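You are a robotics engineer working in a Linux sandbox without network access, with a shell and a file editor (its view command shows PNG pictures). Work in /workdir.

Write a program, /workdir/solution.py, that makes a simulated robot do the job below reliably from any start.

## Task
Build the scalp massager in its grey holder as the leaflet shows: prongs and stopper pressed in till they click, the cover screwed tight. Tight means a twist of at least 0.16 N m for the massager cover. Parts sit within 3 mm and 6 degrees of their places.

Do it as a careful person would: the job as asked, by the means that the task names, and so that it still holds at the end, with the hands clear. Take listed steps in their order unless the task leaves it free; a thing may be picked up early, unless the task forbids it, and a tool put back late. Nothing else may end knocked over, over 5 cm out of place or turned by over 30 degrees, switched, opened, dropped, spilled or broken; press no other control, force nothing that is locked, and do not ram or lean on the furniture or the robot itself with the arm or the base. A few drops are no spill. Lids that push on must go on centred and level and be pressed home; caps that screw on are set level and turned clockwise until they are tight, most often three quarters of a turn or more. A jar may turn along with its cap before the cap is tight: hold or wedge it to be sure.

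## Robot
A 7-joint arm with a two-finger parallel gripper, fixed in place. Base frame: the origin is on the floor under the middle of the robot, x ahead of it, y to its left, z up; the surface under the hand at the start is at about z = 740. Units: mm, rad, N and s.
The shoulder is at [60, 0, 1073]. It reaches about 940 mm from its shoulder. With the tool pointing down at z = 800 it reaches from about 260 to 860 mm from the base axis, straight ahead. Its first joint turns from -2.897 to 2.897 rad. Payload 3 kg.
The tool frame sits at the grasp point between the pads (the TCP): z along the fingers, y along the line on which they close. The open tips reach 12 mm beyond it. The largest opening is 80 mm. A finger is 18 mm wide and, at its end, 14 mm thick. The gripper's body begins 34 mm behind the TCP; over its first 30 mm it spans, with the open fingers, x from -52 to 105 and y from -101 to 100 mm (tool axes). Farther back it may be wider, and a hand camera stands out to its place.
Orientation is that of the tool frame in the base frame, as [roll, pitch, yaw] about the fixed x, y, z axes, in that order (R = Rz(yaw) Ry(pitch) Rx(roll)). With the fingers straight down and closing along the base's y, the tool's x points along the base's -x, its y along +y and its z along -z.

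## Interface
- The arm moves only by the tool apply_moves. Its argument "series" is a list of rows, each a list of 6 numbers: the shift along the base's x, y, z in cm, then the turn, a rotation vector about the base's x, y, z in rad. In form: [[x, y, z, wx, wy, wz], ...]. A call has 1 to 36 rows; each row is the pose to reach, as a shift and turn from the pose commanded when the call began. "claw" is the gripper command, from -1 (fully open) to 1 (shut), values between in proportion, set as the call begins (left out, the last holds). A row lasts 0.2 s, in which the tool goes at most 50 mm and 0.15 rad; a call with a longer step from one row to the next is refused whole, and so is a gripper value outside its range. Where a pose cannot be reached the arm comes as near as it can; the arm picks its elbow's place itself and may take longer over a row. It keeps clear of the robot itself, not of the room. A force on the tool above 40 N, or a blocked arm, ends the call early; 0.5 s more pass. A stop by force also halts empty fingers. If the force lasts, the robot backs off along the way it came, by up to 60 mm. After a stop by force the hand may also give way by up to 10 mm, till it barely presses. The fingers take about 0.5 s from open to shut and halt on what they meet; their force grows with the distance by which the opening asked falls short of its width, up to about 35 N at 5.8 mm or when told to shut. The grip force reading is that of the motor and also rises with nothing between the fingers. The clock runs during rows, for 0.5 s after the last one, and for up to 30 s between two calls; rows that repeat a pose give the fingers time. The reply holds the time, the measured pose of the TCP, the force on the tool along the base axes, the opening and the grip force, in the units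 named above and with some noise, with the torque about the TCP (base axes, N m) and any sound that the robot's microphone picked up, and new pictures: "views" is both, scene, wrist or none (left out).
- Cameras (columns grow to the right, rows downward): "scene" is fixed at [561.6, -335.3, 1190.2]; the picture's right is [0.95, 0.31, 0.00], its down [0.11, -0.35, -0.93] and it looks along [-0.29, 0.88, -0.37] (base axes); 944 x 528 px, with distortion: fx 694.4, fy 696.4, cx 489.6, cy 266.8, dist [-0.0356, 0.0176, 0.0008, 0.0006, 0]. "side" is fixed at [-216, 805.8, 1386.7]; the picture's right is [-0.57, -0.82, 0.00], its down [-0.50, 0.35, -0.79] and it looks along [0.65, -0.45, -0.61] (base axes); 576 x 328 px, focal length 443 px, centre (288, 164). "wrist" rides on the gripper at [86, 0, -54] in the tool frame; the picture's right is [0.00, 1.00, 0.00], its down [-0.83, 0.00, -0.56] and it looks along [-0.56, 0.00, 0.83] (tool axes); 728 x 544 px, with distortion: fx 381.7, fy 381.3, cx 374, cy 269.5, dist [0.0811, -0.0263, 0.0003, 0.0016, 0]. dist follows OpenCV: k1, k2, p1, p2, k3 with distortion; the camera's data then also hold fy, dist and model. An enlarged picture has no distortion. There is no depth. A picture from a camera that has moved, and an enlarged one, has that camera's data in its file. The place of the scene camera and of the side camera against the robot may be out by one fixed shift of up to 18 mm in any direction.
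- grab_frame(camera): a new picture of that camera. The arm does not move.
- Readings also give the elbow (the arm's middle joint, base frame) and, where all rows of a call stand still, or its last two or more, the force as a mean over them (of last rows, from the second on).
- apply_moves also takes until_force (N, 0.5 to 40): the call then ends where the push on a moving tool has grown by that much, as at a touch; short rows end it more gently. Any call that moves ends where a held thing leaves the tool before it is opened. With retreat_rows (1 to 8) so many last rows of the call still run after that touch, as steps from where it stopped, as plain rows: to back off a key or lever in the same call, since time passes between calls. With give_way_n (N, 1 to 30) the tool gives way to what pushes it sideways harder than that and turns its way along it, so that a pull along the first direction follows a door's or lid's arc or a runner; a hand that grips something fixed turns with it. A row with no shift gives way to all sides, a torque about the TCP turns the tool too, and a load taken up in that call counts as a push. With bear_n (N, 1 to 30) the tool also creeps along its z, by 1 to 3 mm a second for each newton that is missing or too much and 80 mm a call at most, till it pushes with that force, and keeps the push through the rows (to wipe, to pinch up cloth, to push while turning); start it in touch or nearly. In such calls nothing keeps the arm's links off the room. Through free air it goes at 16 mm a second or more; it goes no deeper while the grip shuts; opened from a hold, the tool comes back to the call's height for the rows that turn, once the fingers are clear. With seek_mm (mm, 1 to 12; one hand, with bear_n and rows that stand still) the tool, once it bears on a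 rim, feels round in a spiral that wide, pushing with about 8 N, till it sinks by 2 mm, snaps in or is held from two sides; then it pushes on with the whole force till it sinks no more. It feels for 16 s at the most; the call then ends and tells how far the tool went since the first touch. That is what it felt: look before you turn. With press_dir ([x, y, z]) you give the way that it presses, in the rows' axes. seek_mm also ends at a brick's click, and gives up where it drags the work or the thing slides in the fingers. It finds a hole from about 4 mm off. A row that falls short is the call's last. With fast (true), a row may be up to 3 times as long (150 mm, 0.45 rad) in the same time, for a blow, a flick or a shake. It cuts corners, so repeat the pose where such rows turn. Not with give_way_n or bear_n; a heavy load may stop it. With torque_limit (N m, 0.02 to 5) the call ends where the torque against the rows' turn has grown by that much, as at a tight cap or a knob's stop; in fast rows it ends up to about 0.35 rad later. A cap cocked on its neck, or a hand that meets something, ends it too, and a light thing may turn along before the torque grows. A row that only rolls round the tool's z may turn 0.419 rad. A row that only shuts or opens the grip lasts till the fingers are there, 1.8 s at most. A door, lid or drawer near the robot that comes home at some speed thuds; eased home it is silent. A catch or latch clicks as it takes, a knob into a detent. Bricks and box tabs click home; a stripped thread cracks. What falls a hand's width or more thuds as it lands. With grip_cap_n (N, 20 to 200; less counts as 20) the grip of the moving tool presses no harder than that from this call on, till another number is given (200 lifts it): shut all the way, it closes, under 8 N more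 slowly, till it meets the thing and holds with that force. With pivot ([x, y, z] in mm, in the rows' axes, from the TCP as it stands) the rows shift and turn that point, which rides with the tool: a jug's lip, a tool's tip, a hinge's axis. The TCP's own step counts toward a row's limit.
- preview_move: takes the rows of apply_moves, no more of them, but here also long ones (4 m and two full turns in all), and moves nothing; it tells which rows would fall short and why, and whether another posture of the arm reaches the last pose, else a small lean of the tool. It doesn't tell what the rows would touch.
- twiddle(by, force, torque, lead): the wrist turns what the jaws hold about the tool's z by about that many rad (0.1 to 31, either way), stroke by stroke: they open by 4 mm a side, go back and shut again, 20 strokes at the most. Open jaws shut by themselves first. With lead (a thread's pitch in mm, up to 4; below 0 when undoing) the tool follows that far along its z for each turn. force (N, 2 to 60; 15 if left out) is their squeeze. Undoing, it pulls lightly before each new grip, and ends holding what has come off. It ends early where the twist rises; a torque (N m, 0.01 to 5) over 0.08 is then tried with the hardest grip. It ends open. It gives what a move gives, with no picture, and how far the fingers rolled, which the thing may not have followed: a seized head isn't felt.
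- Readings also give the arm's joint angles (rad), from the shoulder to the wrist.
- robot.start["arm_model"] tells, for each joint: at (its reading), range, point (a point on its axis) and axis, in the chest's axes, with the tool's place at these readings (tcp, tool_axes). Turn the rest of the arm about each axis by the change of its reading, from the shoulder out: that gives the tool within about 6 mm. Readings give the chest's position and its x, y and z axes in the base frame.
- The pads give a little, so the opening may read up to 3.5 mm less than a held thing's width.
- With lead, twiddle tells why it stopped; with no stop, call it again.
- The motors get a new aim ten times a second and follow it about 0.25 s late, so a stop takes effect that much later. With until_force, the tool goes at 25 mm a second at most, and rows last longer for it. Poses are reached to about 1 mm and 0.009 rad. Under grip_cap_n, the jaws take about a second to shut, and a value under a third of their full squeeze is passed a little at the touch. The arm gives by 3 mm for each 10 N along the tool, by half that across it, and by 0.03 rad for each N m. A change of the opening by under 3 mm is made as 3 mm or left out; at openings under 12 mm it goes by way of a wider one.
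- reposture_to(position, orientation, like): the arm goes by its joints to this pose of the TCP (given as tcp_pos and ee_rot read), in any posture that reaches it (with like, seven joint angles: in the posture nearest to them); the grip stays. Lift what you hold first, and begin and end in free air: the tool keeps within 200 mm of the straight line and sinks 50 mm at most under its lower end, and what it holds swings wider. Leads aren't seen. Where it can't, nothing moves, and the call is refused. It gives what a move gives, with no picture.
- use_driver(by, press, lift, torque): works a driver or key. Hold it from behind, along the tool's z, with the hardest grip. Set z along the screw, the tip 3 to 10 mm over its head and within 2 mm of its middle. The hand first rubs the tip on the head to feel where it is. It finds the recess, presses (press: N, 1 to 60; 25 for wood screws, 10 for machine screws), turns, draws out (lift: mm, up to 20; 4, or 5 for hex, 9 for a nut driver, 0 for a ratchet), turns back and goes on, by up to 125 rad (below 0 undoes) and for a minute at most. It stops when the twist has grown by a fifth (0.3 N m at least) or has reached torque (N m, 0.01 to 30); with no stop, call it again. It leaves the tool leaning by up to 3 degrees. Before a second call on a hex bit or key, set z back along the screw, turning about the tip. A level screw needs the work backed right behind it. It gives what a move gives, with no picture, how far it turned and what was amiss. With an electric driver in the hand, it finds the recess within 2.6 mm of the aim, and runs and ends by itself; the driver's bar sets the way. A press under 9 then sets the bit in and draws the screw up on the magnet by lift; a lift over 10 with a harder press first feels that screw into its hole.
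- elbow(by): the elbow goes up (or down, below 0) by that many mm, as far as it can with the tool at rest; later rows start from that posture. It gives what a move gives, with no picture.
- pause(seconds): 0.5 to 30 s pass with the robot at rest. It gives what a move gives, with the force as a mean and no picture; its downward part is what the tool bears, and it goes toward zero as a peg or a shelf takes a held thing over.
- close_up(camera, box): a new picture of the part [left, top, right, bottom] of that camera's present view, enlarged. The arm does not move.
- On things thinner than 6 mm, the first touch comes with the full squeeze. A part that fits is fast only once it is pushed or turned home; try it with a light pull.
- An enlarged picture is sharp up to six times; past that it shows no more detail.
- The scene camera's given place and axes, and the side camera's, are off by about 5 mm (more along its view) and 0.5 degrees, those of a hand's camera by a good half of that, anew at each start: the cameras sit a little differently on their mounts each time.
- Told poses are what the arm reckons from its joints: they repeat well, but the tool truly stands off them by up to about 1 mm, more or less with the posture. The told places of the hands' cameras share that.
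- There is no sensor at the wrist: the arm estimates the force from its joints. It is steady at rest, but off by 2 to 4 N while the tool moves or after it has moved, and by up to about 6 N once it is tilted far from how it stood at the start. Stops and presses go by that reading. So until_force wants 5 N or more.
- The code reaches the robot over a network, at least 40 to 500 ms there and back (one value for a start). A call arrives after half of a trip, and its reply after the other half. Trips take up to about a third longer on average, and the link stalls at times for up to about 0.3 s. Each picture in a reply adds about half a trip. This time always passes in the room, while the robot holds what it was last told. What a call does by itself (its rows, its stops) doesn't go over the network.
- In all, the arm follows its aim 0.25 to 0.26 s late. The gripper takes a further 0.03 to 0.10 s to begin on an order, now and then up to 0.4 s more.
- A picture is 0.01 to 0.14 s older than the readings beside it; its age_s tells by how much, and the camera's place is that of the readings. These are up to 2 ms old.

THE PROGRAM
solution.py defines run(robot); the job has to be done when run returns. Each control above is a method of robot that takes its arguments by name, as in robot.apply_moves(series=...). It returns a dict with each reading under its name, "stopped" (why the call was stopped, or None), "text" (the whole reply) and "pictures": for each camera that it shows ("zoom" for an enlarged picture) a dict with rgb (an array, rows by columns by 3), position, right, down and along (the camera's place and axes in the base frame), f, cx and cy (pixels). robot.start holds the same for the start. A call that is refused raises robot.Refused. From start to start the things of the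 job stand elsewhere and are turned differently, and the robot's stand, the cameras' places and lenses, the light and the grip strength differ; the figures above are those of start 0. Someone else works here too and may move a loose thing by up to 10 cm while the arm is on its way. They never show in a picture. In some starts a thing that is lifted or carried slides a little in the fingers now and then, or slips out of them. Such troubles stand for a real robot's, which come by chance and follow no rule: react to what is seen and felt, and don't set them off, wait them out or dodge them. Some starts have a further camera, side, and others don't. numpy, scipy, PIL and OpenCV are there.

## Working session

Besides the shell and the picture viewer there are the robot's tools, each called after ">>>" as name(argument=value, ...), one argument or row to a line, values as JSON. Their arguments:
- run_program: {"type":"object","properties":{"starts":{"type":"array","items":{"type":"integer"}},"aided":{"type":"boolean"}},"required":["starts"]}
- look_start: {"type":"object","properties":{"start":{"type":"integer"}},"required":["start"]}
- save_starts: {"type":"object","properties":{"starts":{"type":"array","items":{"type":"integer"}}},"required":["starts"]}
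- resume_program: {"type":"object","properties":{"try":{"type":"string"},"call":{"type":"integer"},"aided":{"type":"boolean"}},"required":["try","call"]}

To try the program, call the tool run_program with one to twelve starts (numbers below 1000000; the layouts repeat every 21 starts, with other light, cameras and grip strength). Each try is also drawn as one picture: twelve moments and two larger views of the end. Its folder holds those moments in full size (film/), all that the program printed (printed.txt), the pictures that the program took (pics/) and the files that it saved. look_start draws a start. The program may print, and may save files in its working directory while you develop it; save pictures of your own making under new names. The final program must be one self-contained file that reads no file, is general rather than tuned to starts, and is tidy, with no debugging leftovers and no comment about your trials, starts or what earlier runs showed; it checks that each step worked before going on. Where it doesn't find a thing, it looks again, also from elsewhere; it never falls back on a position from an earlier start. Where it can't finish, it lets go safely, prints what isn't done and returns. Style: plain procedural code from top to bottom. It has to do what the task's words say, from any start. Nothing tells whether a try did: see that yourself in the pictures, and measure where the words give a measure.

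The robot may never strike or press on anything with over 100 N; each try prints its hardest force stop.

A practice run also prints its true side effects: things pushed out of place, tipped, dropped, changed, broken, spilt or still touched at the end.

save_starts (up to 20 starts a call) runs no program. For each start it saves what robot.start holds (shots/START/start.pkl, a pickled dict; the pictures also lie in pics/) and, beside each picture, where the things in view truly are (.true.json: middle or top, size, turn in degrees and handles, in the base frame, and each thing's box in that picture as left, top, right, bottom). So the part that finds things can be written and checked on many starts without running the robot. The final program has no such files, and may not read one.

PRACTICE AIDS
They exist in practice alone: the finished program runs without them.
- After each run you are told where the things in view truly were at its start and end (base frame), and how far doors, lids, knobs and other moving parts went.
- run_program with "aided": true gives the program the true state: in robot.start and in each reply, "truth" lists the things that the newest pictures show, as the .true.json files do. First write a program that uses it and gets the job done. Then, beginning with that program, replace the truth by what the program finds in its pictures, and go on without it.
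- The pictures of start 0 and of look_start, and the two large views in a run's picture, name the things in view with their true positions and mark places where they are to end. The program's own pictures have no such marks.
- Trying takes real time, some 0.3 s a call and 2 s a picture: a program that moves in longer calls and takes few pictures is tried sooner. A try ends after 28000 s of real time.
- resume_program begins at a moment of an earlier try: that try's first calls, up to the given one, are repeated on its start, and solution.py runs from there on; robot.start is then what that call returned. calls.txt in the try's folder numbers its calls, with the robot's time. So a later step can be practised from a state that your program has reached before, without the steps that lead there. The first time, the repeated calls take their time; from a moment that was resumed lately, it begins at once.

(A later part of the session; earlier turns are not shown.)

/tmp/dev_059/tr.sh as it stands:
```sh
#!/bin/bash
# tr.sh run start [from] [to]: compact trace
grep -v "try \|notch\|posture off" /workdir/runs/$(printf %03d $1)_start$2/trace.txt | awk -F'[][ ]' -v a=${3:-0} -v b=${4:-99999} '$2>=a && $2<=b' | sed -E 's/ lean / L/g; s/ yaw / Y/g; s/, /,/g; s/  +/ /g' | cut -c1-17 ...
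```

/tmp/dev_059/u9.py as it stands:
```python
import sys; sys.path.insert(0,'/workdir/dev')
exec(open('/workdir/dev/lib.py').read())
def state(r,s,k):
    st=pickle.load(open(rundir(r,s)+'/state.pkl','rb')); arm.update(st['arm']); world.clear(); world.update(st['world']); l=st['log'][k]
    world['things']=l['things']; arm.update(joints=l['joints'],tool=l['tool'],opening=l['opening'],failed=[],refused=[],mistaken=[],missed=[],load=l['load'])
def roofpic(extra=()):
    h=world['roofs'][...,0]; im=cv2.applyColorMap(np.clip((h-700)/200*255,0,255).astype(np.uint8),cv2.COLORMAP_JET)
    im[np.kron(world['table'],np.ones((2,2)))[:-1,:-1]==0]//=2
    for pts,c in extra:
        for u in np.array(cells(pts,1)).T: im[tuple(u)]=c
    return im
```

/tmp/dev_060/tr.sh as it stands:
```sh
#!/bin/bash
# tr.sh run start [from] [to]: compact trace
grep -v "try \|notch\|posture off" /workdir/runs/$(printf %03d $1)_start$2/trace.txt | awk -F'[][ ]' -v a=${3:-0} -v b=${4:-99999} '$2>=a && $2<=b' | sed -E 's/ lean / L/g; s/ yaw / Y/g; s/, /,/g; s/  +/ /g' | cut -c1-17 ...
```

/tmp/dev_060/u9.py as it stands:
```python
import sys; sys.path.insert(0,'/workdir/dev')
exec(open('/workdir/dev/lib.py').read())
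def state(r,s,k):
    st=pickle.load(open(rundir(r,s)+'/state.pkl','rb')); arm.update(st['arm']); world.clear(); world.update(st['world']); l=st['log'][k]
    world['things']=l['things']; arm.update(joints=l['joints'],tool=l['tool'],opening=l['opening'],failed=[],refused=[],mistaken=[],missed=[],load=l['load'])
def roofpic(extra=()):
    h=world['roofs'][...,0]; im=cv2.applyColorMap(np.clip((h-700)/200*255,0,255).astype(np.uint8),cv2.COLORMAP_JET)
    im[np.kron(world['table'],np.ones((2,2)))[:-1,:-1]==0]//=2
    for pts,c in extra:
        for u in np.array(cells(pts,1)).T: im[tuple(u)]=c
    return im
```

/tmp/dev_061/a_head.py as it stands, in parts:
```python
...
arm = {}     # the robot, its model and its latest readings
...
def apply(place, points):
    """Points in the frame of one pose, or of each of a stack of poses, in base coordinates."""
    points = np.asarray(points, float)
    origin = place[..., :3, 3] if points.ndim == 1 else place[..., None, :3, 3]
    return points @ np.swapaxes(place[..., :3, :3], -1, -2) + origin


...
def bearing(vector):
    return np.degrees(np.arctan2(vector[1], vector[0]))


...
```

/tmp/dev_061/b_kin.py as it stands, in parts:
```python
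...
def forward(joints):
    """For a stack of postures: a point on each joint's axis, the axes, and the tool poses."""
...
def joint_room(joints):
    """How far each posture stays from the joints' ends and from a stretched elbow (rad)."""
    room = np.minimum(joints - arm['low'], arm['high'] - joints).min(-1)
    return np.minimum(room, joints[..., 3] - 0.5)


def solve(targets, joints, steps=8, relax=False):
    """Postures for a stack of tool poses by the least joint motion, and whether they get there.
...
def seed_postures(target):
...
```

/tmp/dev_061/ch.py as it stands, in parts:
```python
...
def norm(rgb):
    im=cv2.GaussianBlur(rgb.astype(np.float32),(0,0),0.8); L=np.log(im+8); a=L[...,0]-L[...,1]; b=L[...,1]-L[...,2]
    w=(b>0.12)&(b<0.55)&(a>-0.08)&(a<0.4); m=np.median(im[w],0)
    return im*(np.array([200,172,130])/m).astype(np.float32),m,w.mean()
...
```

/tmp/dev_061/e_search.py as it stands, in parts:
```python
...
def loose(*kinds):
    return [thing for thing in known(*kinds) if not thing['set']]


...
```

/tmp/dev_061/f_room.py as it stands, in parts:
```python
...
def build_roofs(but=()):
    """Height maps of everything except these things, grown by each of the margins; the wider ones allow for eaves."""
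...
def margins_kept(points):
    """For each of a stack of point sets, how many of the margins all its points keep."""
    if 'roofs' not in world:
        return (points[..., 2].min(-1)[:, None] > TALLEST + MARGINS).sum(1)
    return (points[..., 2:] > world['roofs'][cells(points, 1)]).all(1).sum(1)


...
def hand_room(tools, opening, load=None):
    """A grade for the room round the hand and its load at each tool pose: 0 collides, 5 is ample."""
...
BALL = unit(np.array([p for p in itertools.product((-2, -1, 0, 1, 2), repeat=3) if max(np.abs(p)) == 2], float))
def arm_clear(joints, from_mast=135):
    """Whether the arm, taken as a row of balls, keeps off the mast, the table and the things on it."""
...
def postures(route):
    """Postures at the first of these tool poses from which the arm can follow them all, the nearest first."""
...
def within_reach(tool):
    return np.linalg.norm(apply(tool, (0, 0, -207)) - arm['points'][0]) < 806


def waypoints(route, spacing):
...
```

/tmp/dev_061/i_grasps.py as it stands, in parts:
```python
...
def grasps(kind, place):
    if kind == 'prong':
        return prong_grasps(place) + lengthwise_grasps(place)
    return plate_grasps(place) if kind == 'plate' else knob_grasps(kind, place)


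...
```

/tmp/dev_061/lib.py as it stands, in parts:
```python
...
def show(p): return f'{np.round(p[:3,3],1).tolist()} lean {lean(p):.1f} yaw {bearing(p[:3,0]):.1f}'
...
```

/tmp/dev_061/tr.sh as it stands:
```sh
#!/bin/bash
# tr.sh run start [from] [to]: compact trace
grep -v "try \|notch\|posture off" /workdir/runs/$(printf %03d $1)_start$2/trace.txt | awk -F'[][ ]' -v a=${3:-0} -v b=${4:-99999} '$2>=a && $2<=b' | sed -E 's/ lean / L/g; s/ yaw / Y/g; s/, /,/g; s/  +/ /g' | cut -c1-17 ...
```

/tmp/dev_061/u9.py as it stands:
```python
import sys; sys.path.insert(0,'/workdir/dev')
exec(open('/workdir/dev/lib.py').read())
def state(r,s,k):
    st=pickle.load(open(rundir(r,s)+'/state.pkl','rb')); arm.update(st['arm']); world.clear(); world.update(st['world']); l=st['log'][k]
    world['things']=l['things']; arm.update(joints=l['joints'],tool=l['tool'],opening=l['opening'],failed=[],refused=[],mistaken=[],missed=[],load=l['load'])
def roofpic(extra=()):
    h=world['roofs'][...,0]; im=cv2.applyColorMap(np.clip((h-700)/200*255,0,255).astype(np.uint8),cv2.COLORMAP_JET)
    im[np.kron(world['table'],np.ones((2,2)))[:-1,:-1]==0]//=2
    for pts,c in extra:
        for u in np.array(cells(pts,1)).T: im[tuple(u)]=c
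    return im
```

View /tmp/m.png

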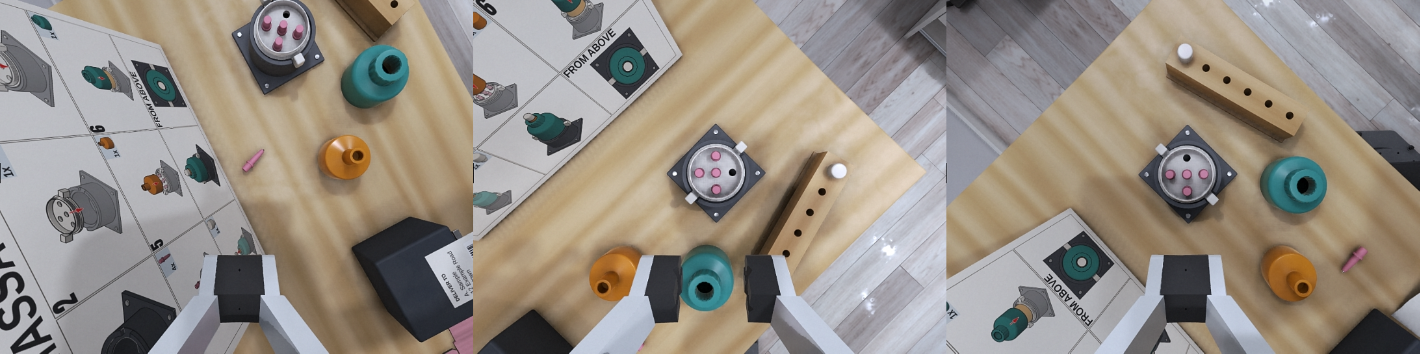

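>>> run_program(
  starts=[264,285,306,302,311,313,316,303,314,319,300,310],
)

```text
start 264: the program ran to its end; ended at 1158 s after 512 calls; force stops 0; side effects: none; picture: runs/061_start264/film.png
truly, at the start (base frame, mm): prong plate middle [361.0, 376.0, 747.0], turned 106.0 degrees; oil tank middle [373.0, 510.0, 776.0], turned -87.0 degrees; roller prong middle [463.0, 610.0, 746.0], turned 47.0 degrees; roller prong middle [563.0, 635.0, 746.0], turned 32.0 degrees; roller prong middle [317.0, 630.0, 746.0], turned 103.0 degrees; roller prong middle [786.0, 435.0, 746.0], turned -9.0 degrees; roller prong middle [624.0, 581.0, 746.0], turned 84.0 degrees; massager cover middle [739.0, 529.0, 774.0], turned -147.0 degrees; filler stopper middle [700.0, 393.0, 783.0], turned -165.0 degrees; address label middle [175.0, 463.0, 815.0], turned 0.0 degrees; label feeder middle [175.0, 506.0, 777.0], turned 0.0 degrees; balm tin middle [155.0, 355.0, 750.0], turned 0.0 degrees; pink mailer right inner wall middle [63.0, 438.0, 741.0], turned to 0.0 degrees (shut 90.0, open 0.0); pink mailer right wall top middle [31.0, 438.0, 741.0], turned to 0.0 degrees (shut 90.0, open 0.0); pink mailer right outer wall middle [-2.0, 439.0, 741.0], turned to -0.0 degrees (shut 90.0, open 0.0); pink mailer right front ear middle [-9.0, 351.0, 741.0], turned to -0.0 degrees (shut 90.0, open 0.0)
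truly, at the end (base frame, mm): prong plate middle [581.0, 510.0, 791.0], turned 178.0 degrees; oil tank middle [582.0, 510.0, 825.0], turned -58.0 degrees; roller prong middle [565.0, 494.0, 781.0], turned 169.0 degrees; roller prong middle [565.0, 527.0, 781.0], turned -32.0 degrees; roller prong middle [597.0, 493.0, 781.0], turned 105.0 degrees; roller prong middle [581.0, 510.0, 781.0], turned -82.0 degrees; roller prong middle [598.0, 526.0, 781.0], turned -123.0 degrees; massager cover middle [581.0, 510.0, 823.0], turned 78.0 degrees; filler stopper middle [582.0, 510.0, 864.0], turned -145.0 degrees; prong block middle [618.0, 371.0, 760.0], turned 15.0 degrees; massager leaflet middle [469.0, 781.0, 873.0], turned -3.0 degrees; address label middle [175.0, 463.0, 815.0], turned 0.0 degrees
truly, parts that move: pink mailer right inner wall turns from 90 (shut) to 0 (open) degrees: 0 at the start, 0 to 0 on the way, 0 at the end; pink mailer right wall top turns from 90 (shut) to 0 (open) degrees: 0 at the start, 0 to 0 on the way, 0 at the end; pink mailer right outer wall turns from 90 (shut) to 0 (open) degrees: -0 at the start, -0 to -0 on the way, -0 at the end; pink mailer right front ear turns from 90 (shut) to 0 (open) degrees: -0 at the start, -0 to -0 on the way, -0 at the end; pink mailer right back ear turns from 90 (shut) to 0 (open) degrees: 0 at the start, 0 to 0 on the way, 0 at the end; pink mailer right lid wing turns from 90 (shut) to 0 (open) degrees: 0 at the start, 0 to 0 on the way, 0 at the end
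The massager is built.
cpu 144 73 pics 513 calls 6 clicks

start 285: the program ran to its end; ended at 1114 s after 586 calls; force stops 0; side effects: none; picture: runs/061_start285/film.png
truly, at the start (base frame, mm): prong plate middle [361.0, 376.0, 747.0], turned 106.0 degrees; oil tank middle [373.0, 511.0, 776.0], turned -87.0 degrees; roller prong middle [463.0, 610.0, 746.0], turned 47.0 degrees; roller prong middle [563.0, 635.0, 746.0], turned 32.0 degrees; roller prong middle [316.0, 630.0, 746.0], turned 103.0 degrees; roller prong middle [785.0, 435.0, 746.0], turned -9.0 degrees; roller prong middle [624.0, 582.0, 746.0], turned 84.0 degrees; massager cover middle [739.0, 529.0, 774.0], turned -147.0 degrees; filler stopper middle [700.0, 393.0, 783.0], turned -165.0 degrees; address label middle [175.0, 463.0, 815.0], turned 0.0 degrees; label feeder middle [175.0, 506.0, 777.0], turned 0.0 degrees; pink mailer right inner wall middle [63.0, 439.0, 741.0], turned to 0.0 degrees (shut 90.0, open 0.0); balm tin middle [155.0, 355.0, 750.0], turned 0.0 degrees; pink mailer right wall top middle [31.0, 439.0, 741.0], turned to 0.0 degrees (shut 90.0, open 0.0); pink mailer right back ear middle [-9.0, 526.0, 741.0], turned to 0.0 degrees (shut 90.0, open 0.0); pink mailer right outer wall middle [-2.0, 439.0, 741.0], turned to -0.0 degrees (shut 90.0, open 0.0)
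truly, at the end (base frame, mm): prong plate middle [580.0, 510.0, 791.0], turned 179.0 degrees; oil tank middle [580.0, 511.0, 825.0], turned -135.0 degrees; roller prong middle [564.0, 495.0, 781.0], turned -134.0 degrees; roller prong middle [597.0, 526.0, 781.0], turned -122.0 degrees; roller prong middle [596.0, 494.0, 781.0], turned 131.0 degrees; roller prong middle [564.0, 527.0, 781.0], turned -65.0 degrees; roller prong middle [580.0, 510.0, 781.0], turned -16.0 degrees; massager cover middle [580.0, 510.0, 823.0], turned -148.0 degrees; filler stopper middle [580.0, 511.0, 864.0], turned -148.0 degrees; prong block middle [618.0, 371.0, 760.0], turned 15.0 degrees; massager leaflet middle [469.0, 781.0, 873.0], turned -3.0 degrees; address label middle [175.0, 463.0, 815.0], turned 0.0 degrees
truly, parts that move: pink mailer right inner wall turns from 90 (shut) to 0 (open) degrees: 0 at the start, 0 to 0 on the way, 0 at the end; pink mailer right wall top turns from 90 (shut) to 0 (open) degrees: 0 at the start, 0 to 0 on the way, 0 at the end; pink mailer right back ear turns from 90 (shut) to 0 (open) degrees: 0 at the start, 0 to 0 on the way, 0 at the end; pink mailer right outer wall turns from 90 (shut) to 0 (open) degrees: -0 at the start, -0 to -0 on the way, -0 at the end; pink mailer right lid wing turns from 90 (shut) to 0 (open) degrees: 0 at the start, 0 to 0 on the way, 0 at the end
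place prong: the arm does not take the posture that is needed
The massager is built.
cpu 243 80 pics 584 calls 6 clicks

start 306: the program ran to its end; ended at 786 s after 410 calls; force stops 0; side effects: none; picture: runs/061_start306/film.png
truly, at the start (base frame, mm): prong plate middle [361.0, 376.0, 747.0], turned 106.0 degrees; oil tank middle [373.0, 511.0, 776.0], turned -87.0 degrees; roller prong middle [463.0, 610.0, 746.0], turned 47.0 degrees; roller prong middle [563.0, 635.0, 746.0], turned 32.0 degrees; roller prong middle [316.0, 630.0, 746.0], turned 103.0 degrees; roller prong middle [785.0, 435.0, 746.0], turned -9.0 degrees; roller prong middle [624.0, 582.0, 746.0], turned 84.0 degrees; massager cover middle [739.0, 529.0, 774.0], turned -147.0 degrees; filler stopper middle [700.0, 393.0, 783.0], turned -165.0 degrees; address label middle [175.0, 463.0, 815.0], turned 0.0 degrees; label feeder middle [175.0, 506.0, 777.0], turned 0.0 degrees; balm tin middle [155.0, 355.0, 750.0], turned 0.0 degrees; pink mailer right inner wall middle [63.0, 439.0, 741.0], turned to 0.0 degrees (shut 90.0, open 0.0); massager leaflet middle [469.0, 781.0, 873.0], turned -3.0 degrees; prong block middle [618.0, 371.0, 760.0], turned 15.0 degrees; pink mailer right wall top middle [31.0, 439.0, 741.0], turned to 0.0 degrees (shut 90.0, open 0.0)
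truly, at the end (base frame, mm): prong plate middle [581.0, 511.0, 791.0], turned -179.0 degrees; oil tank middle [581.0, 511.0, 825.0], turned -56.0 degrees; roller prong middle [564.0, 494.0, 781.0], turned -92.0 degrees; roller prong middle [581.0, 511.0, 781.0], turned -61.0 degrees; massager cover middle [727.0, 611.0, 774.0], turned -148.0 degrees; filler stopper middle [700.0, 393.0, 783.0], turned -165.0 degrees; prong block middle [618.0, 371.0, 760.0], turned 15.0 degrees; massager leaflet middle [469.0, 781.0, 873.0], turned -3.0 degrees; address label middle [175.0, 463.0, 815.0], turned 0.0 degrees
truly, parts that move: pink mailer right inner wall turns from 90 (shut) to 0 (open) degrees: 0 at the start, 0 to 0 on the way, 0 at the end; pink mailer right wall top turns from 90 (shut) to 0 (open) degrees: 0 at the start, 0 to 0 on the way, 0 at the end; pink mailer right outer wall turns from 90 (shut) to 0 (open) degrees: -0 at the start, -0 to -0 on the way, -0 at the end; pink mailer right front ear turns from 90 (shut) to 0 (open) degrees: -0 at the start, -0 to -0 on the way, -0 at the end; pink mailer right lid wing turns from 90 (shut) to 0 (open) degrees: 0 at the start, 0 to 0 on the way, 0 at the end
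place prong: something near the prong has moved
place cover: the cover cannot be taken where it lies
place cover: the cover cannot be taken where it lies
place cover: the cover cannot be taken where it lies
place cover: the cover cannot be taken where it lies
place cover: the cover cannot be taken where it lies
place cover: the cover cannot be taken where it lies
Not done: the cover is not screwed tight; the stopper is not in; 5 of the 6 clicks were heard.
cpu 174 70 pics 411 calls 5 clicks

start 302: the program ran to its end; ended at 976 s after 501 calls; force stops 0; side effects: none; picture: runs/061_start302/film.png
truly, at the start (base frame, mm): prong plate middle [133.0, 537.0, 747.0], turned 4.0 degrees; oil tank middle [265.0, 594.0, 776.0], turned -103.0 degrees; roller prong middle [461.0, 606.0, 746.0], turned 90.0 degrees; roller prong middle [119.0, 385.0, 746.0], turned -49.0 degrees; roller prong middle [301.0, 330.0, 746.0], turned -6.0 degrees; roller prong middle [371.0, 614.0, 746.0], turned 122.0 degrees; roller prong middle [366.0, 590.0, 746.0], turned 62.0 degrees; massager cover middle [534.0, 455.0, 774.0], turned -71.0 degrees; filler stopper middle [547.0, 356.0, 783.0], turned -176.0 degrees; prong block middle [462.0, 350.0, 760.0], turned 4.0 degrees; massager leaflet middle [350.0, 787.0, 873.0], turned 9.0 degrees; address label middle [-25.0, 463.0, 815.0], turned 0.0 degrees
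truly, at the end (base frame, mm): prong plate middle [381.0, 510.0, 791.0], turned -2.0 degrees; oil tank middle [381.0, 510.0, 825.0], turned -117.0 degrees; roller prong middle [365.0, 527.0, 781.0], turned -33.0 degrees; roller prong middle [398.0, 526.0, 781.0], turned -152.0 degrees; roller prong middle [381.0, 510.0, 781.0], turned -57.0 degrees; roller prong middle [364.0, 494.0, 781.0], turned -124.0 degrees; roller prong middle [397.0, 493.0, 781.0], turned -117.0 degrees; massager cover middle [381.0, 510.0, 823.0], turned -71.0 degrees; filler stopper middle [381.0, 510.0, 864.0], turned -156.0 degrees; prong block middle [463.0, 350.0, 760.0], turned 4.0 degrees; massager leaflet middle [350.0, 787.0, 873.0], turned 9.0 degrees; address label middle [-25.0, 463.0, 815.0], turned 0.0 degrees
truly, parts that move: pink mailer right inner wall turns from 90 (shut) to 0 (open) degrees: 0 at the start, 0 to 0 on the way, 0 at the end; pink mailer right wall top turns from 90 (shut) to 0 (open) degrees: 0 at the start, 0 to 0 on the way, 0 at the end; pink mailer right outer wall turns from 90 (shut) to 0 (open) degrees: -0 at the start, -0 to -0 on the way, -0 at the end; pink mailer right front ear turns from 90 (shut) to 0 (open) degrees: -0 at the start, -0 to -0 on the way, -0 at the end; pink mailer right back ear turns from 90 (shut) to 0 (open) degrees: 0 at the start, 0 to 0 on the way, 0 at the end
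place prong: the way to the prong is not as planned
The massager is built.
cpu 259 74 pics 502 calls 6 clicks

start 311: the program ran to its end; ended at 991 s after 526 calls; force stops 1, the hardest at 40 N; side effects: none; picture: runs/061_start311/film.png
truly, at the start (base frame, mm): prong plate middle [375.0, 437.0, 747.0], turned -126.0 degrees; oil tank middle [436.0, 604.0, 776.0], turned 61.0 degrees; roller prong middle [443.0, 401.0, 746.0], turned -128.0 degrees; roller prong middle [558.0, 294.0, 746.0], turned 3.0 degrees; roller prong middle [702.0, 426.0, 746.0], turned -11.0 degrees; roller prong middle [565.0, 613.0, 746.0], turned 43.0 degrees; roller prong middle [466.0, 243.0, 746.0], turned -82.0 degrees; massager cover middle [649.0, 328.0, 774.0], turned -110.0 degrees; filler stopper middle [554.0, 244.0, 783.0], turned 135.0 degrees
truly, at the end (base frame, mm): prong plate middle [559.0, 445.0, 791.0], turned -46.0 degrees; oil tank middle [559.0, 445.0, 825.0], turned 45.0 degrees; roller prong middle [582.0, 445.0, 781.0], turned -12.0 degrees; roller prong middle [536.0, 446.0, 781.0], turned -35.0 degrees; roller prong middle [558.0, 422.0, 781.0], turned -104.0 degrees; roller prong middle [559.0, 445.0, 781.0], turned -99.0 degrees; massager cover middle [559.0, 445.0, 823.0], turned -106.0 degrees; filler stopper middle [559.0, 445.0, 864.0], turned -151.0 degrees; prong block middle [493.0, 303.0, 760.0], turned -45.0 degrees; massager leaflet middle [748.0, 655.0, 873.0], turned -38.0 degrees; address label middle [239.0, 699.0, 815.0], turned -45.0 degrees
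truly, parts that move: pink mailer right inner wall turns from 90 (shut) to 0 (open) degrees: 0 at the start, 0 to 0 on the way, 0 at the end; pink mailer right wall top turns from 90 (shut) to 0 (open) degrees: 0 at the start, 0 to 0 on the way, 0 at the end; pink mailer right front ear turns from 90 (shut) to 0 (open) degrees: -0 at the start, -0 to -0 on the way, -0 at the end; pink mailer right outer wall turns from 90 (shut) to 0 (open) degrees: -0 at the start, -0 to -0 on the way, -0 at the end
The massager is built.
cpu 127 78 pics 527 calls 6 clicks

start 313: the program ran to its end; ended at 1092 s after 514 calls; force stops 1, the hardest at 40 N; side effects: none; picture: runs/061_start313/film.png
truly, at the start (base frame, mm): prong plate middle [190.0, 713.0, 747.0], turned -55.0 degrees; oil tank middle [407.0, 749.0, 776.0], turned -121.0 degrees; roller prong middle [715.0, 564.0, 745.0], turned -101.0 degrees; roller prong middle [455.0, 365.0, 746.0], turned -88.0 degrees; roller prong middle [357.0, 658.0, 746.0], turned -60.0 degrees; roller prong middle [497.0, 494.0, 746.0], turned -60.0 degrees; roller prong middle [383.0, 579.0, 747.0], turned -52.0 degrees; massager cover middle [578.0, 574.0, 774.0], turned 69.0 degrees; filler stopper middle [405.0, 425.0, 783.0], turned 135.0 degrees
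truly, at the end (base frame, mm): prong plate middle [453.0, 622.0, 791.0], turned -46.0 degrees; oil tank middle [453.0, 622.0, 825.0], turned -133.0 degrees; roller prong middle [454.0, 645.0, 781.0], turned -123.0 degrees; roller prong middle [453.0, 622.0, 781.0], turned -44.0 degrees; roller prong middle [476.0, 622.0, 781.0], turned 177.0 degrees; roller prong middle [453.0, 599.0, 781.0], turned -25.0 degrees; roller prong middle [430.0, 623.0, 781.0], turned 118.0 degrees; massager cover middle [453.0, 622.0, 823.0], turned 10.0 degrees; filler stopper middle [453.0, 622.0, 864.0], turned -137.0 degrees; prong block middle [344.0, 485.0, 760.0], turned -45.0 degrees; massager leaflet middle [653.0, 829.0, 873.0], turned -44.0 degrees; address label middle [133.0, 875.0, 815.0], turned -45.0 degrees
truly, parts that move: pink mailer right front ear turns from 90 (shut) to 0 (open) degrees: -0 at the start, -0 to -0 on the way, -0 at the end; pink mailer right inner wall turns from 90 (shut) to 0 (open) degrees: 0 at the start, 0 to 0 on the way, 0 at the end; pink mailer right wall top turns from 90 (shut) to 0 (open) degrees: 0 at the start, 0 to 0 on the way, 0 at the end; pink mailer right outer wall turns from 90 (shut) to 0 (open) degrees: -0 at the start, -0 to -0 on the way, -0 at the end
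place prong: the arm does not take the posture that is needed
The massager is built.
cpu 130 76 pics 513 calls 6 clicks

start 316: the program ran to its end; ended at 1073 s after 540 calls; force stops 0; side effects: none; picture: runs/061_start316/film.png
truly, at the start (base frame, mm): prong plate middle [786.0, 187.0, 747.0], turned 93.0 degrees; oil tank middle [918.0, 177.0, 776.0], turned 79.0 degrees; roller prong middle [849.0, 48.0, 747.0], turned 151.0 degrees; roller prong middle [620.0, -98.0, 746.0], turned -34.0 degrees; roller prong middle [882.0, -126.0, 746.0], turned 167.0 degrees; roller prong middle [724.0, 8.0, 746.0], turned 155.0 degrees; massager cover middle [757.0, -164.0, 774.0], turned -168.0 degrees; filler stopper middle [665.0, -175.0, 783.0], turned 90.0 degrees; balm tin middle [655.0, 395.0, 750.0], turned -90.0 degrees; address label middle [763.0, 375.0, 815.0], turned -90.0 degrees
truly, at the end (base frame, mm): prong plate middle [810.0, -29.0, 791.0], turned 88.0 degrees; oil tank middle [811.0, -29.0, 825.0], turned 65.0 degrees; roller prong middle [827.0, -13.0, 781.0], turned -122.0 degrees; roller prong middle [793.0, -45.0, 781.0], turned -147.0 degrees; roller prong middle [826.0, -46.0, 781.0], turned 166.0 degrees; massager cover middle [810.0, -29.0, 823.0], turned -168.0 degrees; filler stopper middle [811.0, -29.0, 864.0], turned 176.0 degrees; prong block middle [665.0, -90.0, 760.0], turned -90.0 degrees; massager leaflet middle [1092.0, 54.0, 873.0], turned -94.0 degrees; address label middle [763.0, 375.0, 815.0], turned -90.0 degrees
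truly, parts that move: pink mailer right inner wall turns from 90 (shut) to 0 (open) degrees: 0 at the start, 0 to 0 on the way, 0 at the end; pink mailer right front ear turns from 90 (shut) to 0 (open) degrees: -0 at the start, -0 to -0 on the way, -0 at the end; pink mailer right wall top turns from 90 (shut) to 0 (open) degrees: 0 at the start, 0 to 0 on the way, 0 at the end; pink mailer right outer wall turns from 90 (shut) to 0 (open) degrees: -0 at the start, -0 to -0 on the way, -0 at the end; pink mailer right back ear turns from 90 (shut) to 0 (open) degrees: 0 at the start, 0 to 0 on the way, 0 at the end
The massager is built.
cpu 115 75 pics 540 calls 6 clicks

start 303: the program ran to its end; ended at 835 s after 462 calls; force stops 0; side effects: none; picture: runs/061_start303/film.png
truly, at the start (base frame, mm): prong plate middle [647.0, 215.0, 747.0], turned 145.0 degrees; oil tank middle [782.0, 215.0, 776.0], turned -75.0 degrees; roller prong middle [774.0, -65.0, 746.0], turned -114.0 degrees; roller prong middle [673.0, -50.0, 746.0], turned -129.0 degrees; roller prong middle [721.0, 105.0, 746.0], turned -103.0 degrees; roller prong middle [843.0, 113.0, 746.0], turned -95.0 degrees; roller prong middle [679.0, -144.0, 746.0], turned -81.0 degrees; massager cover middle [816.0, -139.0, 774.0], turned 81.0 degrees; filler stopper middle [588.0, -125.0, 783.0], turned 84.0 degrees; prong block middle [598.0, -41.0, 760.0], turned -96.0 degrees
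truly, at the end (base frame, mm): prong plate middle [760.0, 21.0, 791.0], turned 89.0 degrees; oil tank middle [761.0, 21.0, 825.0], turned -92.0 degrees; roller prong middle [777.0, 37.0, 781.0], turned -121.0 degrees; roller prong middle [776.0, 4.0, 781.0], turned 120.0 degrees; roller prong middle [744.0, 37.0, 781.0], turned -80.0 degrees; roller prong middle [744.0, 5.0, 781.0], turned -71.0 degrees; roller prong middle [760.0, 21.0, 781.0], turned -91.0 degrees; massager cover middle [760.0, 21.0, 823.0], turned 3.0 degrees; filler stopper middle [761.0, 21.0, 864.0], turned 153.0 degrees; prong block middle [597.0, -41.0, 760.0], turned -96.0 degrees; massager leaflet middle [1013.0, 122.0, 873.0], turned -88.0 degrees; address label middle [713.0, 425.0, 815.0], turned -90.0 degrees
truly, parts that move: pink mailer right inner wall turns from 90 (shut) to 0 (open) degrees: 0 at the start, 0 to 0 on the way, 0 at the end; pink mailer right wall top turns from 90 (shut) to 0 (open) degrees: 0 at the start, 0 to 0 on the way, 0 at the end; pink mailer right front ear turns from 90 (shut) to 0 (open) degrees: -0 at the start, -0 to -0 on the way, -0 at the end
The massager is built.
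cpu 140 68 pics 463 calls 6 clicks

start 314: the program ran to its end; ended at 855 s after 500 calls; force stops 0; side effects: none; picture: runs/061_start314/film.png
truly, at the start (base frame, mm): prong plate middle [229.0, 645.0, 747.0], turned -147.0 degrees; oil tank middle [297.0, 816.0, 776.0], turned -73.0 degrees; roller prong middle [484.0, 415.0, 746.0], turned -22.0 degrees; roller prong middle [430.0, 573.0, 752.0], turned 43.0 degrees; roller prong middle [462.0, 689.0, 746.0], turned 72.0 degrees; roller prong middle [432.0, 365.0, 746.0], turned 29.0 degrees; roller prong middle [261.0, 486.0, 746.0], turned -83.0 degrees; massager cover middle [565.0, 516.0, 774.0], turned -31.0 degrees; filler stopper middle [425.0, 442.0, 783.0], turned 141.0 degrees
truly, at the end (base frame, mm): prong plate middle [417.0, 588.0, 791.0], turned -47.0 degrees; oil tank middle [417.0, 588.0, 825.0], turned -103.0 degrees; roller prong middle [417.0, 611.0, 781.0], turned 118.0 degrees; roller prong middle [394.0, 588.0, 781.0], turned -25.0 degrees; roller prong middle [417.0, 588.0, 781.0], turned -64.0 degrees; roller prong middle [440.0, 587.0, 781.0], turned -180.0 degrees; massager cover middle [417.0, 588.0, 823.0], turned -33.0 degrees; filler stopper middle [417.0, 588.0, 864.0], turned -143.0 degrees; prong block middle [358.0, 494.0, 760.0], turned -39.0 degrees; massager leaflet middle [546.0, 832.0, 873.0], turned -40.0 degrees; address label middle [98.0, 840.0, 815.0], turned -45.0 degrees
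truly, parts that move: pink mailer right front ear turns from 90 (shut) to 0 (open) degrees: -0 at the start, -0 to -0 on the way, -0 at the end; pink mailer right inner wall turns from 90 (shut) to 0 (open) degrees: 0 at the start, 0 to 0 on the way, 0 at the end; pink mailer right wall top turns from 90 (shut) to 0 (open) degrees: 0 at the start, 0 to 0 on the way, 0 at the end; pink mailer right outer wall turns from 90 (shut) to 0 (open) degrees: -0 at the start, -0 to -0 on the way, -0 at the end; pink mailer right back ear turns from 90 (shut) to 0 (open) degrees: 0 at the start, 0 to 0 on the way, 0 at the end
The massager is built.
cpu 85 70 pics 501 calls 6 clicks

start 319: the program ran to its end; ended at 1076 s after 475 calls; force stops 0; side effects: none; picture: runs/061_start319/film.png
truly, at the start (base frame, mm): prong plate middle [302.0, 546.0, 747.0], turned -156.0 degrees; oil tank middle [144.0, 701.0, 776.0], turned -91.0 degrees; roller prong middle [445.0, 451.0, 746.0], turned -74.0 degrees; roller prong middle [538.0, 535.0, 746.0], turned 133.0 degrees; roller prong middle [297.0, 670.0, 746.0], turned 138.0 degrees; roller prong middle [219.0, 652.0, 746.0], turned -47.0 degrees; roller prong middle [337.0, 735.0, 746.0], turned -115.0 degrees; massager cover middle [562.0, 708.0, 774.0], turned 92.0 degrees; filler stopper middle [591.0, 478.0, 783.0], turned 173.0 degrees; address label middle [25.0, 613.0, 815.0], turned 0.0 degrees; balm tin middle [5.0, 505.0, 750.0], turned 0.0 degrees; pink mailer right front ear middle [-159.0, 501.0, 741.0], turned to -0.0 degrees (shut 90.0, open 0.0); pink mailer right inner wall middle [-87.0, 589.0, 741.0], turned to 0.0 degrees (shut 90.0, open 0.0); pink mailer right wall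 top middle [-119.0, 589.0, 741.0], turned to 0.0 degrees (shut 90.0, open 0.0); pink mailer right outer wall middle [-152.0, 589.0, 741.0], turned to -0.0 degrees (shut 90.0, open 0.0); pink mailer front wall middle [-280.0, 500.0, 741.0], turned to 0.0 degrees (shut 90.0, open 0.0)
truly, at the end (base frame, mm): prong plate middle [431.0, 661.0, 791.0], turned 179.0 degrees; oil tank middle [431.0, 661.0, 825.0], turned -91.0 degrees; roller prong middle [447.0, 644.0, 781.0], turned -133.0 degrees; roller prong middle [415.0, 677.0, 781.0], turned -11.0 degrees; roller prong middle [431.0, 661.0, 781.0], turned -43.0 degrees; roller prong middle [414.0, 645.0, 781.0], turned -42.0 degrees; roller prong middle [447.0, 677.0, 781.0], turned -160.0 degrees; massager cover middle [431.0, 661.0, 823.0], turned 93.0 degrees; filler stopper middle [431.0, 661.0, 864.0], turned -144.0 degrees; prong block middle [506.0, 488.0, 760.0], turned -7.0 degrees; massager leaflet middle [353.0, 915.0, 873.0], turned 9.0 degrees; address label middle [25.0, 613.0, 815.0], turned 0.0 degrees
truly, parts that move: pink mailer right front ear turns from 90 (shut) to 0 (open) degrees: -0 at the start, -0 to -0 on the way, -0 at the end; pink mailer right inner wall turns from 90 (shut) to 0 (open) degrees: 0 at the start, 0 to 0 on the way, 0 at the end; pink mailer right wall top turns from 90 (shut) to 0 (open) degrees: 0 at the start, 0 to 0 on the way, 0 at the end; pink mailer right outer wall turns from 90 (shut) to 0 (open) degrees: -0 at the start, -0 to -0 on the way, -0 at the end; pink mailer front wall turns from 90 (shut) to 0 (open) degrees: 0 at the start, 0 to 0 on the way, 0 at the end; pink mailer right back ear turns from 90 (shut) to 0 (open) degrees: 0 at the start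, 0 to 0 on the way, 0 at the end; pink mailer right lid wing turns from 90 (shut) to 0 (open) degrees: 0 at the start, 0 to 0 on the way, 0 at the end
The massager is built.
cpu 86 71 pics 476 calls 6 clicks

start 300: the program ran to its end; ended at 950 s after 538 calls; force stops 1, the hardest at 40 N; side effects: none; picture: runs/061_start300/film.png
truly, at the start (base frame, mm): prong plate middle [259.0, 632.0, 747.0], turned -62.0 degrees; oil tank middle [248.0, 806.0, 776.0], turned 101.0 degrees; roller prong middle [363.0, 746.0, 746.0], turned -50.0 degrees; roller prong middle [260.0, 444.0, 746.0], turned -137.0 degrees; roller prong middle [382.0, 490.0, 746.0], turned -118.0 degrees; roller prong middle [368.0, 367.0, 746.0], turned 107.0 degrees; roller prong middle [532.0, 640.0, 746.0], turned -20.0 degrees; massager cover middle [493.0, 464.0, 774.0], turned -21.0 degrees; filler stopper middle [417.0, 382.0, 783.0], turned 135.0 degrees; prong block middle [357.0, 442.0, 760.0], turned -45.0 degrees
truly, at the end (base frame, mm): prong plate middle [417.0, 588.0, 791.0], turned -46.0 degrees; oil tank middle [418.0, 588.0, 825.0], turned 89.0 degrees; roller prong middle [394.0, 588.0, 781.0], turned 3.0 degrees; roller prong middle [417.0, 588.0, 781.0], turned -46.0 degrees; roller prong middle [441.0, 587.0, 781.0], turned -32.0 degrees; roller prong middle [418.0, 611.0, 781.0], turned -110.0 degrees; roller prong middle [417.0, 564.0, 781.0], turned -1.0 degrees; massager cover middle [417.0, 588.0, 823.0], turned -11.0 degrees; filler stopper middle [418.0, 588.0, 864.0], turned -137.0 degrees; prong block middle [357.0, 442.0, 760.0], turned -45.0 degrees; massager leaflet middle [611.0, 802.0, 873.0], turned -40.0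 degrees; address label middle [98.0, 840.0, 815.0], turned -45.0 degrees
truly, parts that move: pink mailer right inner wall turns from 90 (shut) to 0 (open) degrees: 0 at the start, 0 to 0 on the way, 0 at the end; pink mailer right wall top turns from 90 (shut) to 0 (open) degrees: 0 at the start, 0 to 0 on the way, 0 at the end; pink mailer right outer wall turns from 90 (shut) to 0 (open) degrees: -0 at the start, -0 to -0 on the way, -0 at the end; pink mailer right front ear turns from 90 (shut) to 0 (open) degrees: -0 at the start, -0 to -0 on the way, -0 at the end
place prong: the arm was stopped on its way: the held thing left the tool
The massager is built.
cpu 112 80 pics 539 calls 6 clicks

start 310: the program ran to its end; ended at 985 s after 499 calls; force stops 0; side effects: none; picture: runs/061_start310/film.png
truly, at the start (base frame, mm): prong plate middle [79.0, 505.0, 747.0], turned 159.0 degrees; oil tank middle [193.0, 618.0, 776.0], turned 180.0 degrees; roller prong middle [488.0, 333.0, 745.0], turned -53.0 degrees; roller prong middle [519.0, 491.0, 746.0], turned 49.0 degrees; roller prong middle [407.0, 360.0, 746.0], turned -172.0 degrees; roller prong middle [191.0, 402.0, 746.0], turned -3.0 degrees; roller prong middle [246.0, 688.0, 746.0], turned -27.0 degrees; massager cover middle [534.0, 594.0, 774.0], turned -53.0 degrees; filler stopper middle [475.0, 415.0, 783.0], turned 180.0 degrees; prong block middle [390.0, 415.0, 760.0], turned 0.0 degrees; address label middle [-75.0, 513.0, 815.0], turned 0.0 degrees; balm tin middle [-95.0, 405.0, 750.0], turned 0.0 degrees
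truly, at the end (base frame, mm): prong plate middle [329.0, 560.0, 791.0], turned 178.0 degrees; oil tank middle [330.0, 560.0, 825.0], turned 150.0 degrees; roller prong middle [346.0, 576.0, 781.0], turned -91.0 degrees; roller prong middle [345.0, 543.0, 781.0], turned -79.0 degrees; roller prong middle [312.0, 544.0, 781.0], turned 58.0 degrees; roller prong middle [329.0, 560.0, 781.0], turned -69.0 degrees; roller prong middle [314.0, 577.0, 781.0], turned -84.0 degrees; massager cover middle [329.0, 560.0, 823.0], turned -99.0 degrees; filler stopper middle [330.0, 560.0, 864.0], turned -157.0 degrees; prong block middle [390.0, 415.0, 760.0], turned 0.0 degrees; massager leaflet middle [308.0, 851.0, 873.0], turned 6.0 degrees; address label middle [-75.0, 513.0, 815.0], turned 0.0 degrees
truly, parts that move: pink mailer right inner wall turns from 90 (shut) to 0 (open) degrees: 0 at the start, 0 to 0 on the way, 0 at the end; pink mailer right wall top turns from 90 (shut) to 0 (open) degrees: 0 at the start, 0 to 0 on the way, 0 at the end; pink mailer right outer wall turns from 90 (shut) to 0 (open) degrees: -0 at the start, -0 to -0 on the way, -0 at the end; pink mailer right front ear turns from 90 (shut) to 0 (open) degrees: -0 at the start, -0 to -0 on the way, -0 at the end
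place prong: the arm was stopped on its way: the held thing left the tool
place prong: the arm does not take the posture that is needed
The massager is built.
cpu 126 73 pics 499 calls 6 clicks
```

```bash
cd /workdir; dev/tr.sh 61 306 | tail -14 | cut -c1-140; cat > /tmp/t26.py <<'P'
exec(open('/workdir/dev/u9.py').read())
state(61,306,-1); c=loose('cover')[0]; print(show(c['place']))
build_roofs(but=[c]); G=grasps('cover',c['place']); R=[g for g in G if within_reach(g['route'][-1])]; print(len(G),len(R))
for g in R:
    if g['opening']>60:
        t=g['route'][-1]
        print(g['family'],round(bearing(t[:3,2])),[int(hand_room(x[None],g['opening'])[0]) for x in g['route']],[len(postures([x])) for x in g['route']],len(postures(waypoints(g['route'],45))))
P
python3 /tmp/t26.py | awk 'NR<3 || $0 !~ /\[0, 0, 0\] \[/' | head -60
```

```text
[363 p60] hover tank [372.6,510.3,739.6] L0.0 Y-0.1 -> [372.8,511.1,739.7] L0.0 Y0.1 0.96
[369 p60] reached,left 0.3 off [-0.8 0.4 -0.3]
[370 p60] grip 22.1
[374 p61] in hand [525.0,511.1,831.0] L0.2 Y0.8 -> [525.1,511.9,830.8] L0.5 Y0.8 0.89
[374 p61] refit heads [580.2,511.6,784.0] L0.0 Y-179.0 -> [580.4,511.6,783.8] L0.0 Y-179.0 1.0
[380 p61] lowered tank [0. 0. 0.] left -0.1
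[389 p62] pressed 10 left 0.4
[393 p63] refit tank [580.5,512.1,788.8] L0.0 Y1.2 -> [580.5,511.7,788.9] L0.0 Y1.1 0.85
[395 p64] TROUBLE place_cover the cover cannot be taken where it lies
[398 p65] TROUBLE place_cover the cover cannot be taken where it lies
[401 p66] TROUBLE place_cover the cover cannot be taken where it lies
[404 p67] TROUBLE place_cover the cover cannot be taken where it lies
[407 p68] TROUBLE place_cover the cover cannot be taken where it lies
[410 p69] TROUBLE place_cover the cover cannot be taken where it liesTraceback (most recent call last):
  File "/tmp/t26.py", line 2, in <module>
    state(61,306,-1); c=loose('cover')[0]; print(show(c['place']))
                        ~~~~~~~~~~~~~~^^^
IndexError: list index out of range
```

```bash
cd /workdir; sed -i 's/state(61,306,-1)/state(61,306,64)/' /tmp/t26.py; python3 /tmp/t26.py | awk 'NR<3 || $0 !~ /\[0, 0, 0\] \[/' | head -60
```

```text
[726.3, 610.5, 739.8] lean 0.0 yaw -0.3
432 48
54 0 [2, 5, 0] [13, 0, 0] 0
42 15 [5, 5, 4] [13, 0, 0] 0
54 15 [4, 5, 2] [12, 9, 0] 0
42 30 [4, 5, 5] [11, 12, 0] 0
54 30 [2, 5, 3] [11, 0, 0] 0
30 45 [5, 5, 5] [9, 0, 0] 0
42 45 [4, 5, 5] [9, 9, 0] 0
54 45 [3, 5, 3] [15, 0, 0] 0
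42 60 [5, 5, 5] [14, 9, 0] 0
54 60 [4, 5, 0] [12, 16, 0] 0
42 75 [5, 5, 4] [7, 0, 0] 0
54 75 [2, 5, 1] [7, 7, 0] 0
-54 0 [4, 5, 0] [11, 0, 0] 0
-42 15 [4, 5, 3] [12, 0, 0] 0
-54 15 [3, 5, 2] [11, 2, 0] 0
-42 30 [0, 3, 0] [13, 13, 0] 0
-54 30 [0, 4, 2] [13, 0, 0] 0
-30 45 [5, 5, 3] [0, 0, 0] 0
-42 45 [0, 4, 0] [14, 14, 0] 0
-54 45 [0, 3, 2] [14, 0, 0] 0
-42 60 [5, 5, 4] [14, 14, 0] 0
-54 60 [4, 4, 0] [14, 14, 0] 0
-42 75 [5, 5, 4] [14, 0, 0] 0
-54 75 [4, 5, 1] [14, 14, 0] 0
```

```bash
cd /workdir; cat > /tmp/t27.py <<'P'
exec(open('/workdir/dev/u9.py').read())
state(61,306,64); c=loose('cover')[0]
build_roofs(but=[c]); G=grasps('cover',c['place']); R=[g for g in G if within_reach(g['route'][-1])]
print(arm['low'].round(2),arm['high'].round(2))
for g in R:
    t=g['route'][-1]
    if g['opening']>60 and g['family'] in (42,-42,54,30) and 25<bearing(t[:3,2])<65:
        j,good=solve(t,seed_postures(t),40,relax=True); j=j[good]
        print(g['family'],round(bearing(t[:3,2])),round(np.linalg.norm(apply(t,(0,0,-207))-arm['points'][0])),len(j),(joint_room(j)>0.08).sum() if len(j) else 0,arm_clear(j,155).sum() if len(j) else 0, j[:1].round(2))
        if len(j):
            points, axes, tools = forward(j[:1]); elbow, wrist = points[:, 3], points[:, 4]
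            balls = [(apply(tools, (0, 0, -190)), 52), (wrist + 50 * axes[:, 5], 52), (wrist - 50 * axes[:, 5], 52)]
            balls += [(wrist + share * (elbow - wrist), 55 + 30 * share) for share in (0, 0.2, 0.4)]
            print('    ',[(m[0].round().tolist(),int(margins_kept(m[:,None]+r*BALL)[0])) for m,r in balls if margins_kept(m[:,None]+r*BALL)[0]<6])
P
python3 /tmp/t27.py; cat dev/b_kin.py | sed -n 1,64p | grep -v '^$'
```

```text
[-2.86 -1.73 -2.86  0.1  -2.86 -0.58 -3.65] [2.86 1.73 2.86 3.04 2.86 3.12 2.08]
42 30 777 0 0 0 []
54 30 755 12 0 0 [[ 0.8   1.55 -0.27  0.57 -0.41  0.15 -2.35]]
     [([593.0, 534.0, 918.0], 5), ([545.0, 476.0, 850.0], 0), ([580.0, 455.0, 878.0], 0)]
30 45 805 0 0 0 []
42 45 774 0 0 0 []
54 45 751 11 0 0 [[ 0.66  1.57  0.19  0.57 -0.26  0.07 -3.1 ]]
     [([617.0, 502.0, 918.0], 5), ([537.0, 489.0, 856.0], 0), ([573.0, 454.0, 857.0], 0)]
42 60 781 0 0 0 []
54 60 759 10 0 0 [[ 0.47  1.69  0.92  0.53 -0.61  0.23 -3.64]]
     [([552.0, 482.0, 885.0], 0), ([583.0, 448.0, 866.0], 0)]
-42 30 777 0 0 0 []
-42 45 774 14 0 0 [[ 0.73  1.56  0.03  0.47  0.02  0.39 -0.08]]
     [([543.0, 509.0, 905.0], 3), ([576.0, 471.0, 902.0], 2)]
-42 60 781 0 0 0 []
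# ---------------------------------------------------------------- the arm's kinematics
def learn_arm(start):
    model = start['arm_model']
    chest = pose(start['chest position'], np.array(start['chest axes']).T)
    arm['zero'] = np.array(model['at'])
    arm['low'], arm['high'] = np.array(model['range']).T
    arm['points'] = apply(chest, model['point'])
    arm['axes'] = unit(np.array(model['axis']) @ chest[:3, :3].T)
    arm['zero tool'] = pose(start['tcp_pos'], Rotation.from_euler('xyz', start['ee_rot']).as_matrix())
def forward(joints):
    """For a stack of postures: a point on each joint's axis, the axes, and the tool poses."""
    link = np.tile(np.eye(4), (len(joints), 1, 1))
    points, axes = [], []
    for j, (point, axis) in enumerate(zip(arm['points'], arm['axes'])):
        points.append(apply(link, point))
        axes.append(link[:, :3, :3] @ axis)
        step = np.tile(np.eye(4), (len(joints), 1, 1))
        step[:, :3, :3] = Rotation.from_rotvec((joints[:, j] - arm['zero'][j])[:, None] * axis).as_matrix()
        step[:, :3, 3] = point - step[:, :3, :3] @ point
        link = link @ step
    return np.stack(points, 1), np.stack(axes, 1), link @ arm['zero tool']
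def joint_room(joints):
    """How far each posture stays from the joints' ends and from a stretched elbow (rad)."""
    room = np.minimum(joints - arm['low'], arm['high'] - joints).min(-1)
    return np.minimum(room, joints[..., 3] - 0.5)
def solve(targets, joints, steps=8, relax=False):
    """Postures for a stack of tool poses by the least joint motion, and whether they get there.
    With relax, the spare freedom is used to keep the joints off their ends and the elbow up.
    """
    joints = np.array(joints, float)
    for step in range(steps + 1):
        points, axes, tools = forward(joints)
        spin = Rotation.from_matrix(targets[..., :3, :3] @ np.swapaxes(tools[:, :3, :3], 1, 2)).as_rotvec()
        error = np.c_[(targets[..., :3, 3] - tools[:, :3, 3]) / 300, spin]
        if step == steps:
            return joints, np.linalg.norm(error, axis=1) < 0.004
        jacobian = np.concatenate([np.cross(axes, tools[:, None, :3, 3] - points) / 300, axes], 2)
        across = np.swapaxes(jacobian, 1, 2)
        inverse = jacobian @ np.linalg.inv(across @ jacobian + 0.001 * np.eye(6))
        change = (inverse @ error[..., None])[..., 0]
        if relax and step < steps - 6:
            wish = np.exp(4 * (arm['low'] - joints)) - np.exp(4 * (joints - arm['high']))
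            wish[:, 2] -= 0.08 * joints[:, 2]
            change += wish - (inverse @ across @ wish[..., None])[..., 0]
        change /= np.maximum(1, np.abs(change).max(1, keepdims=True) / 0.4)
        joints = np.clip(joints + change, arm['low'], arm['high'])
def seed_postures(target):
    swing = np.radians(bearing(target[:3, 3] - arm['points'][0]))
    seeds = [[swing + side, 0.5, -1.2 * side, 1.9, bend, 0.8, roll]
             for side, bend in ((0, 0), (0.6, 1.2), (-0.6, -1.2), (0.5, -1.2), (-0.5, 1.2))
             for roll in (1.0, -1.0, -2.8)]
    return np.array(seeds + [arm['joints']])
```

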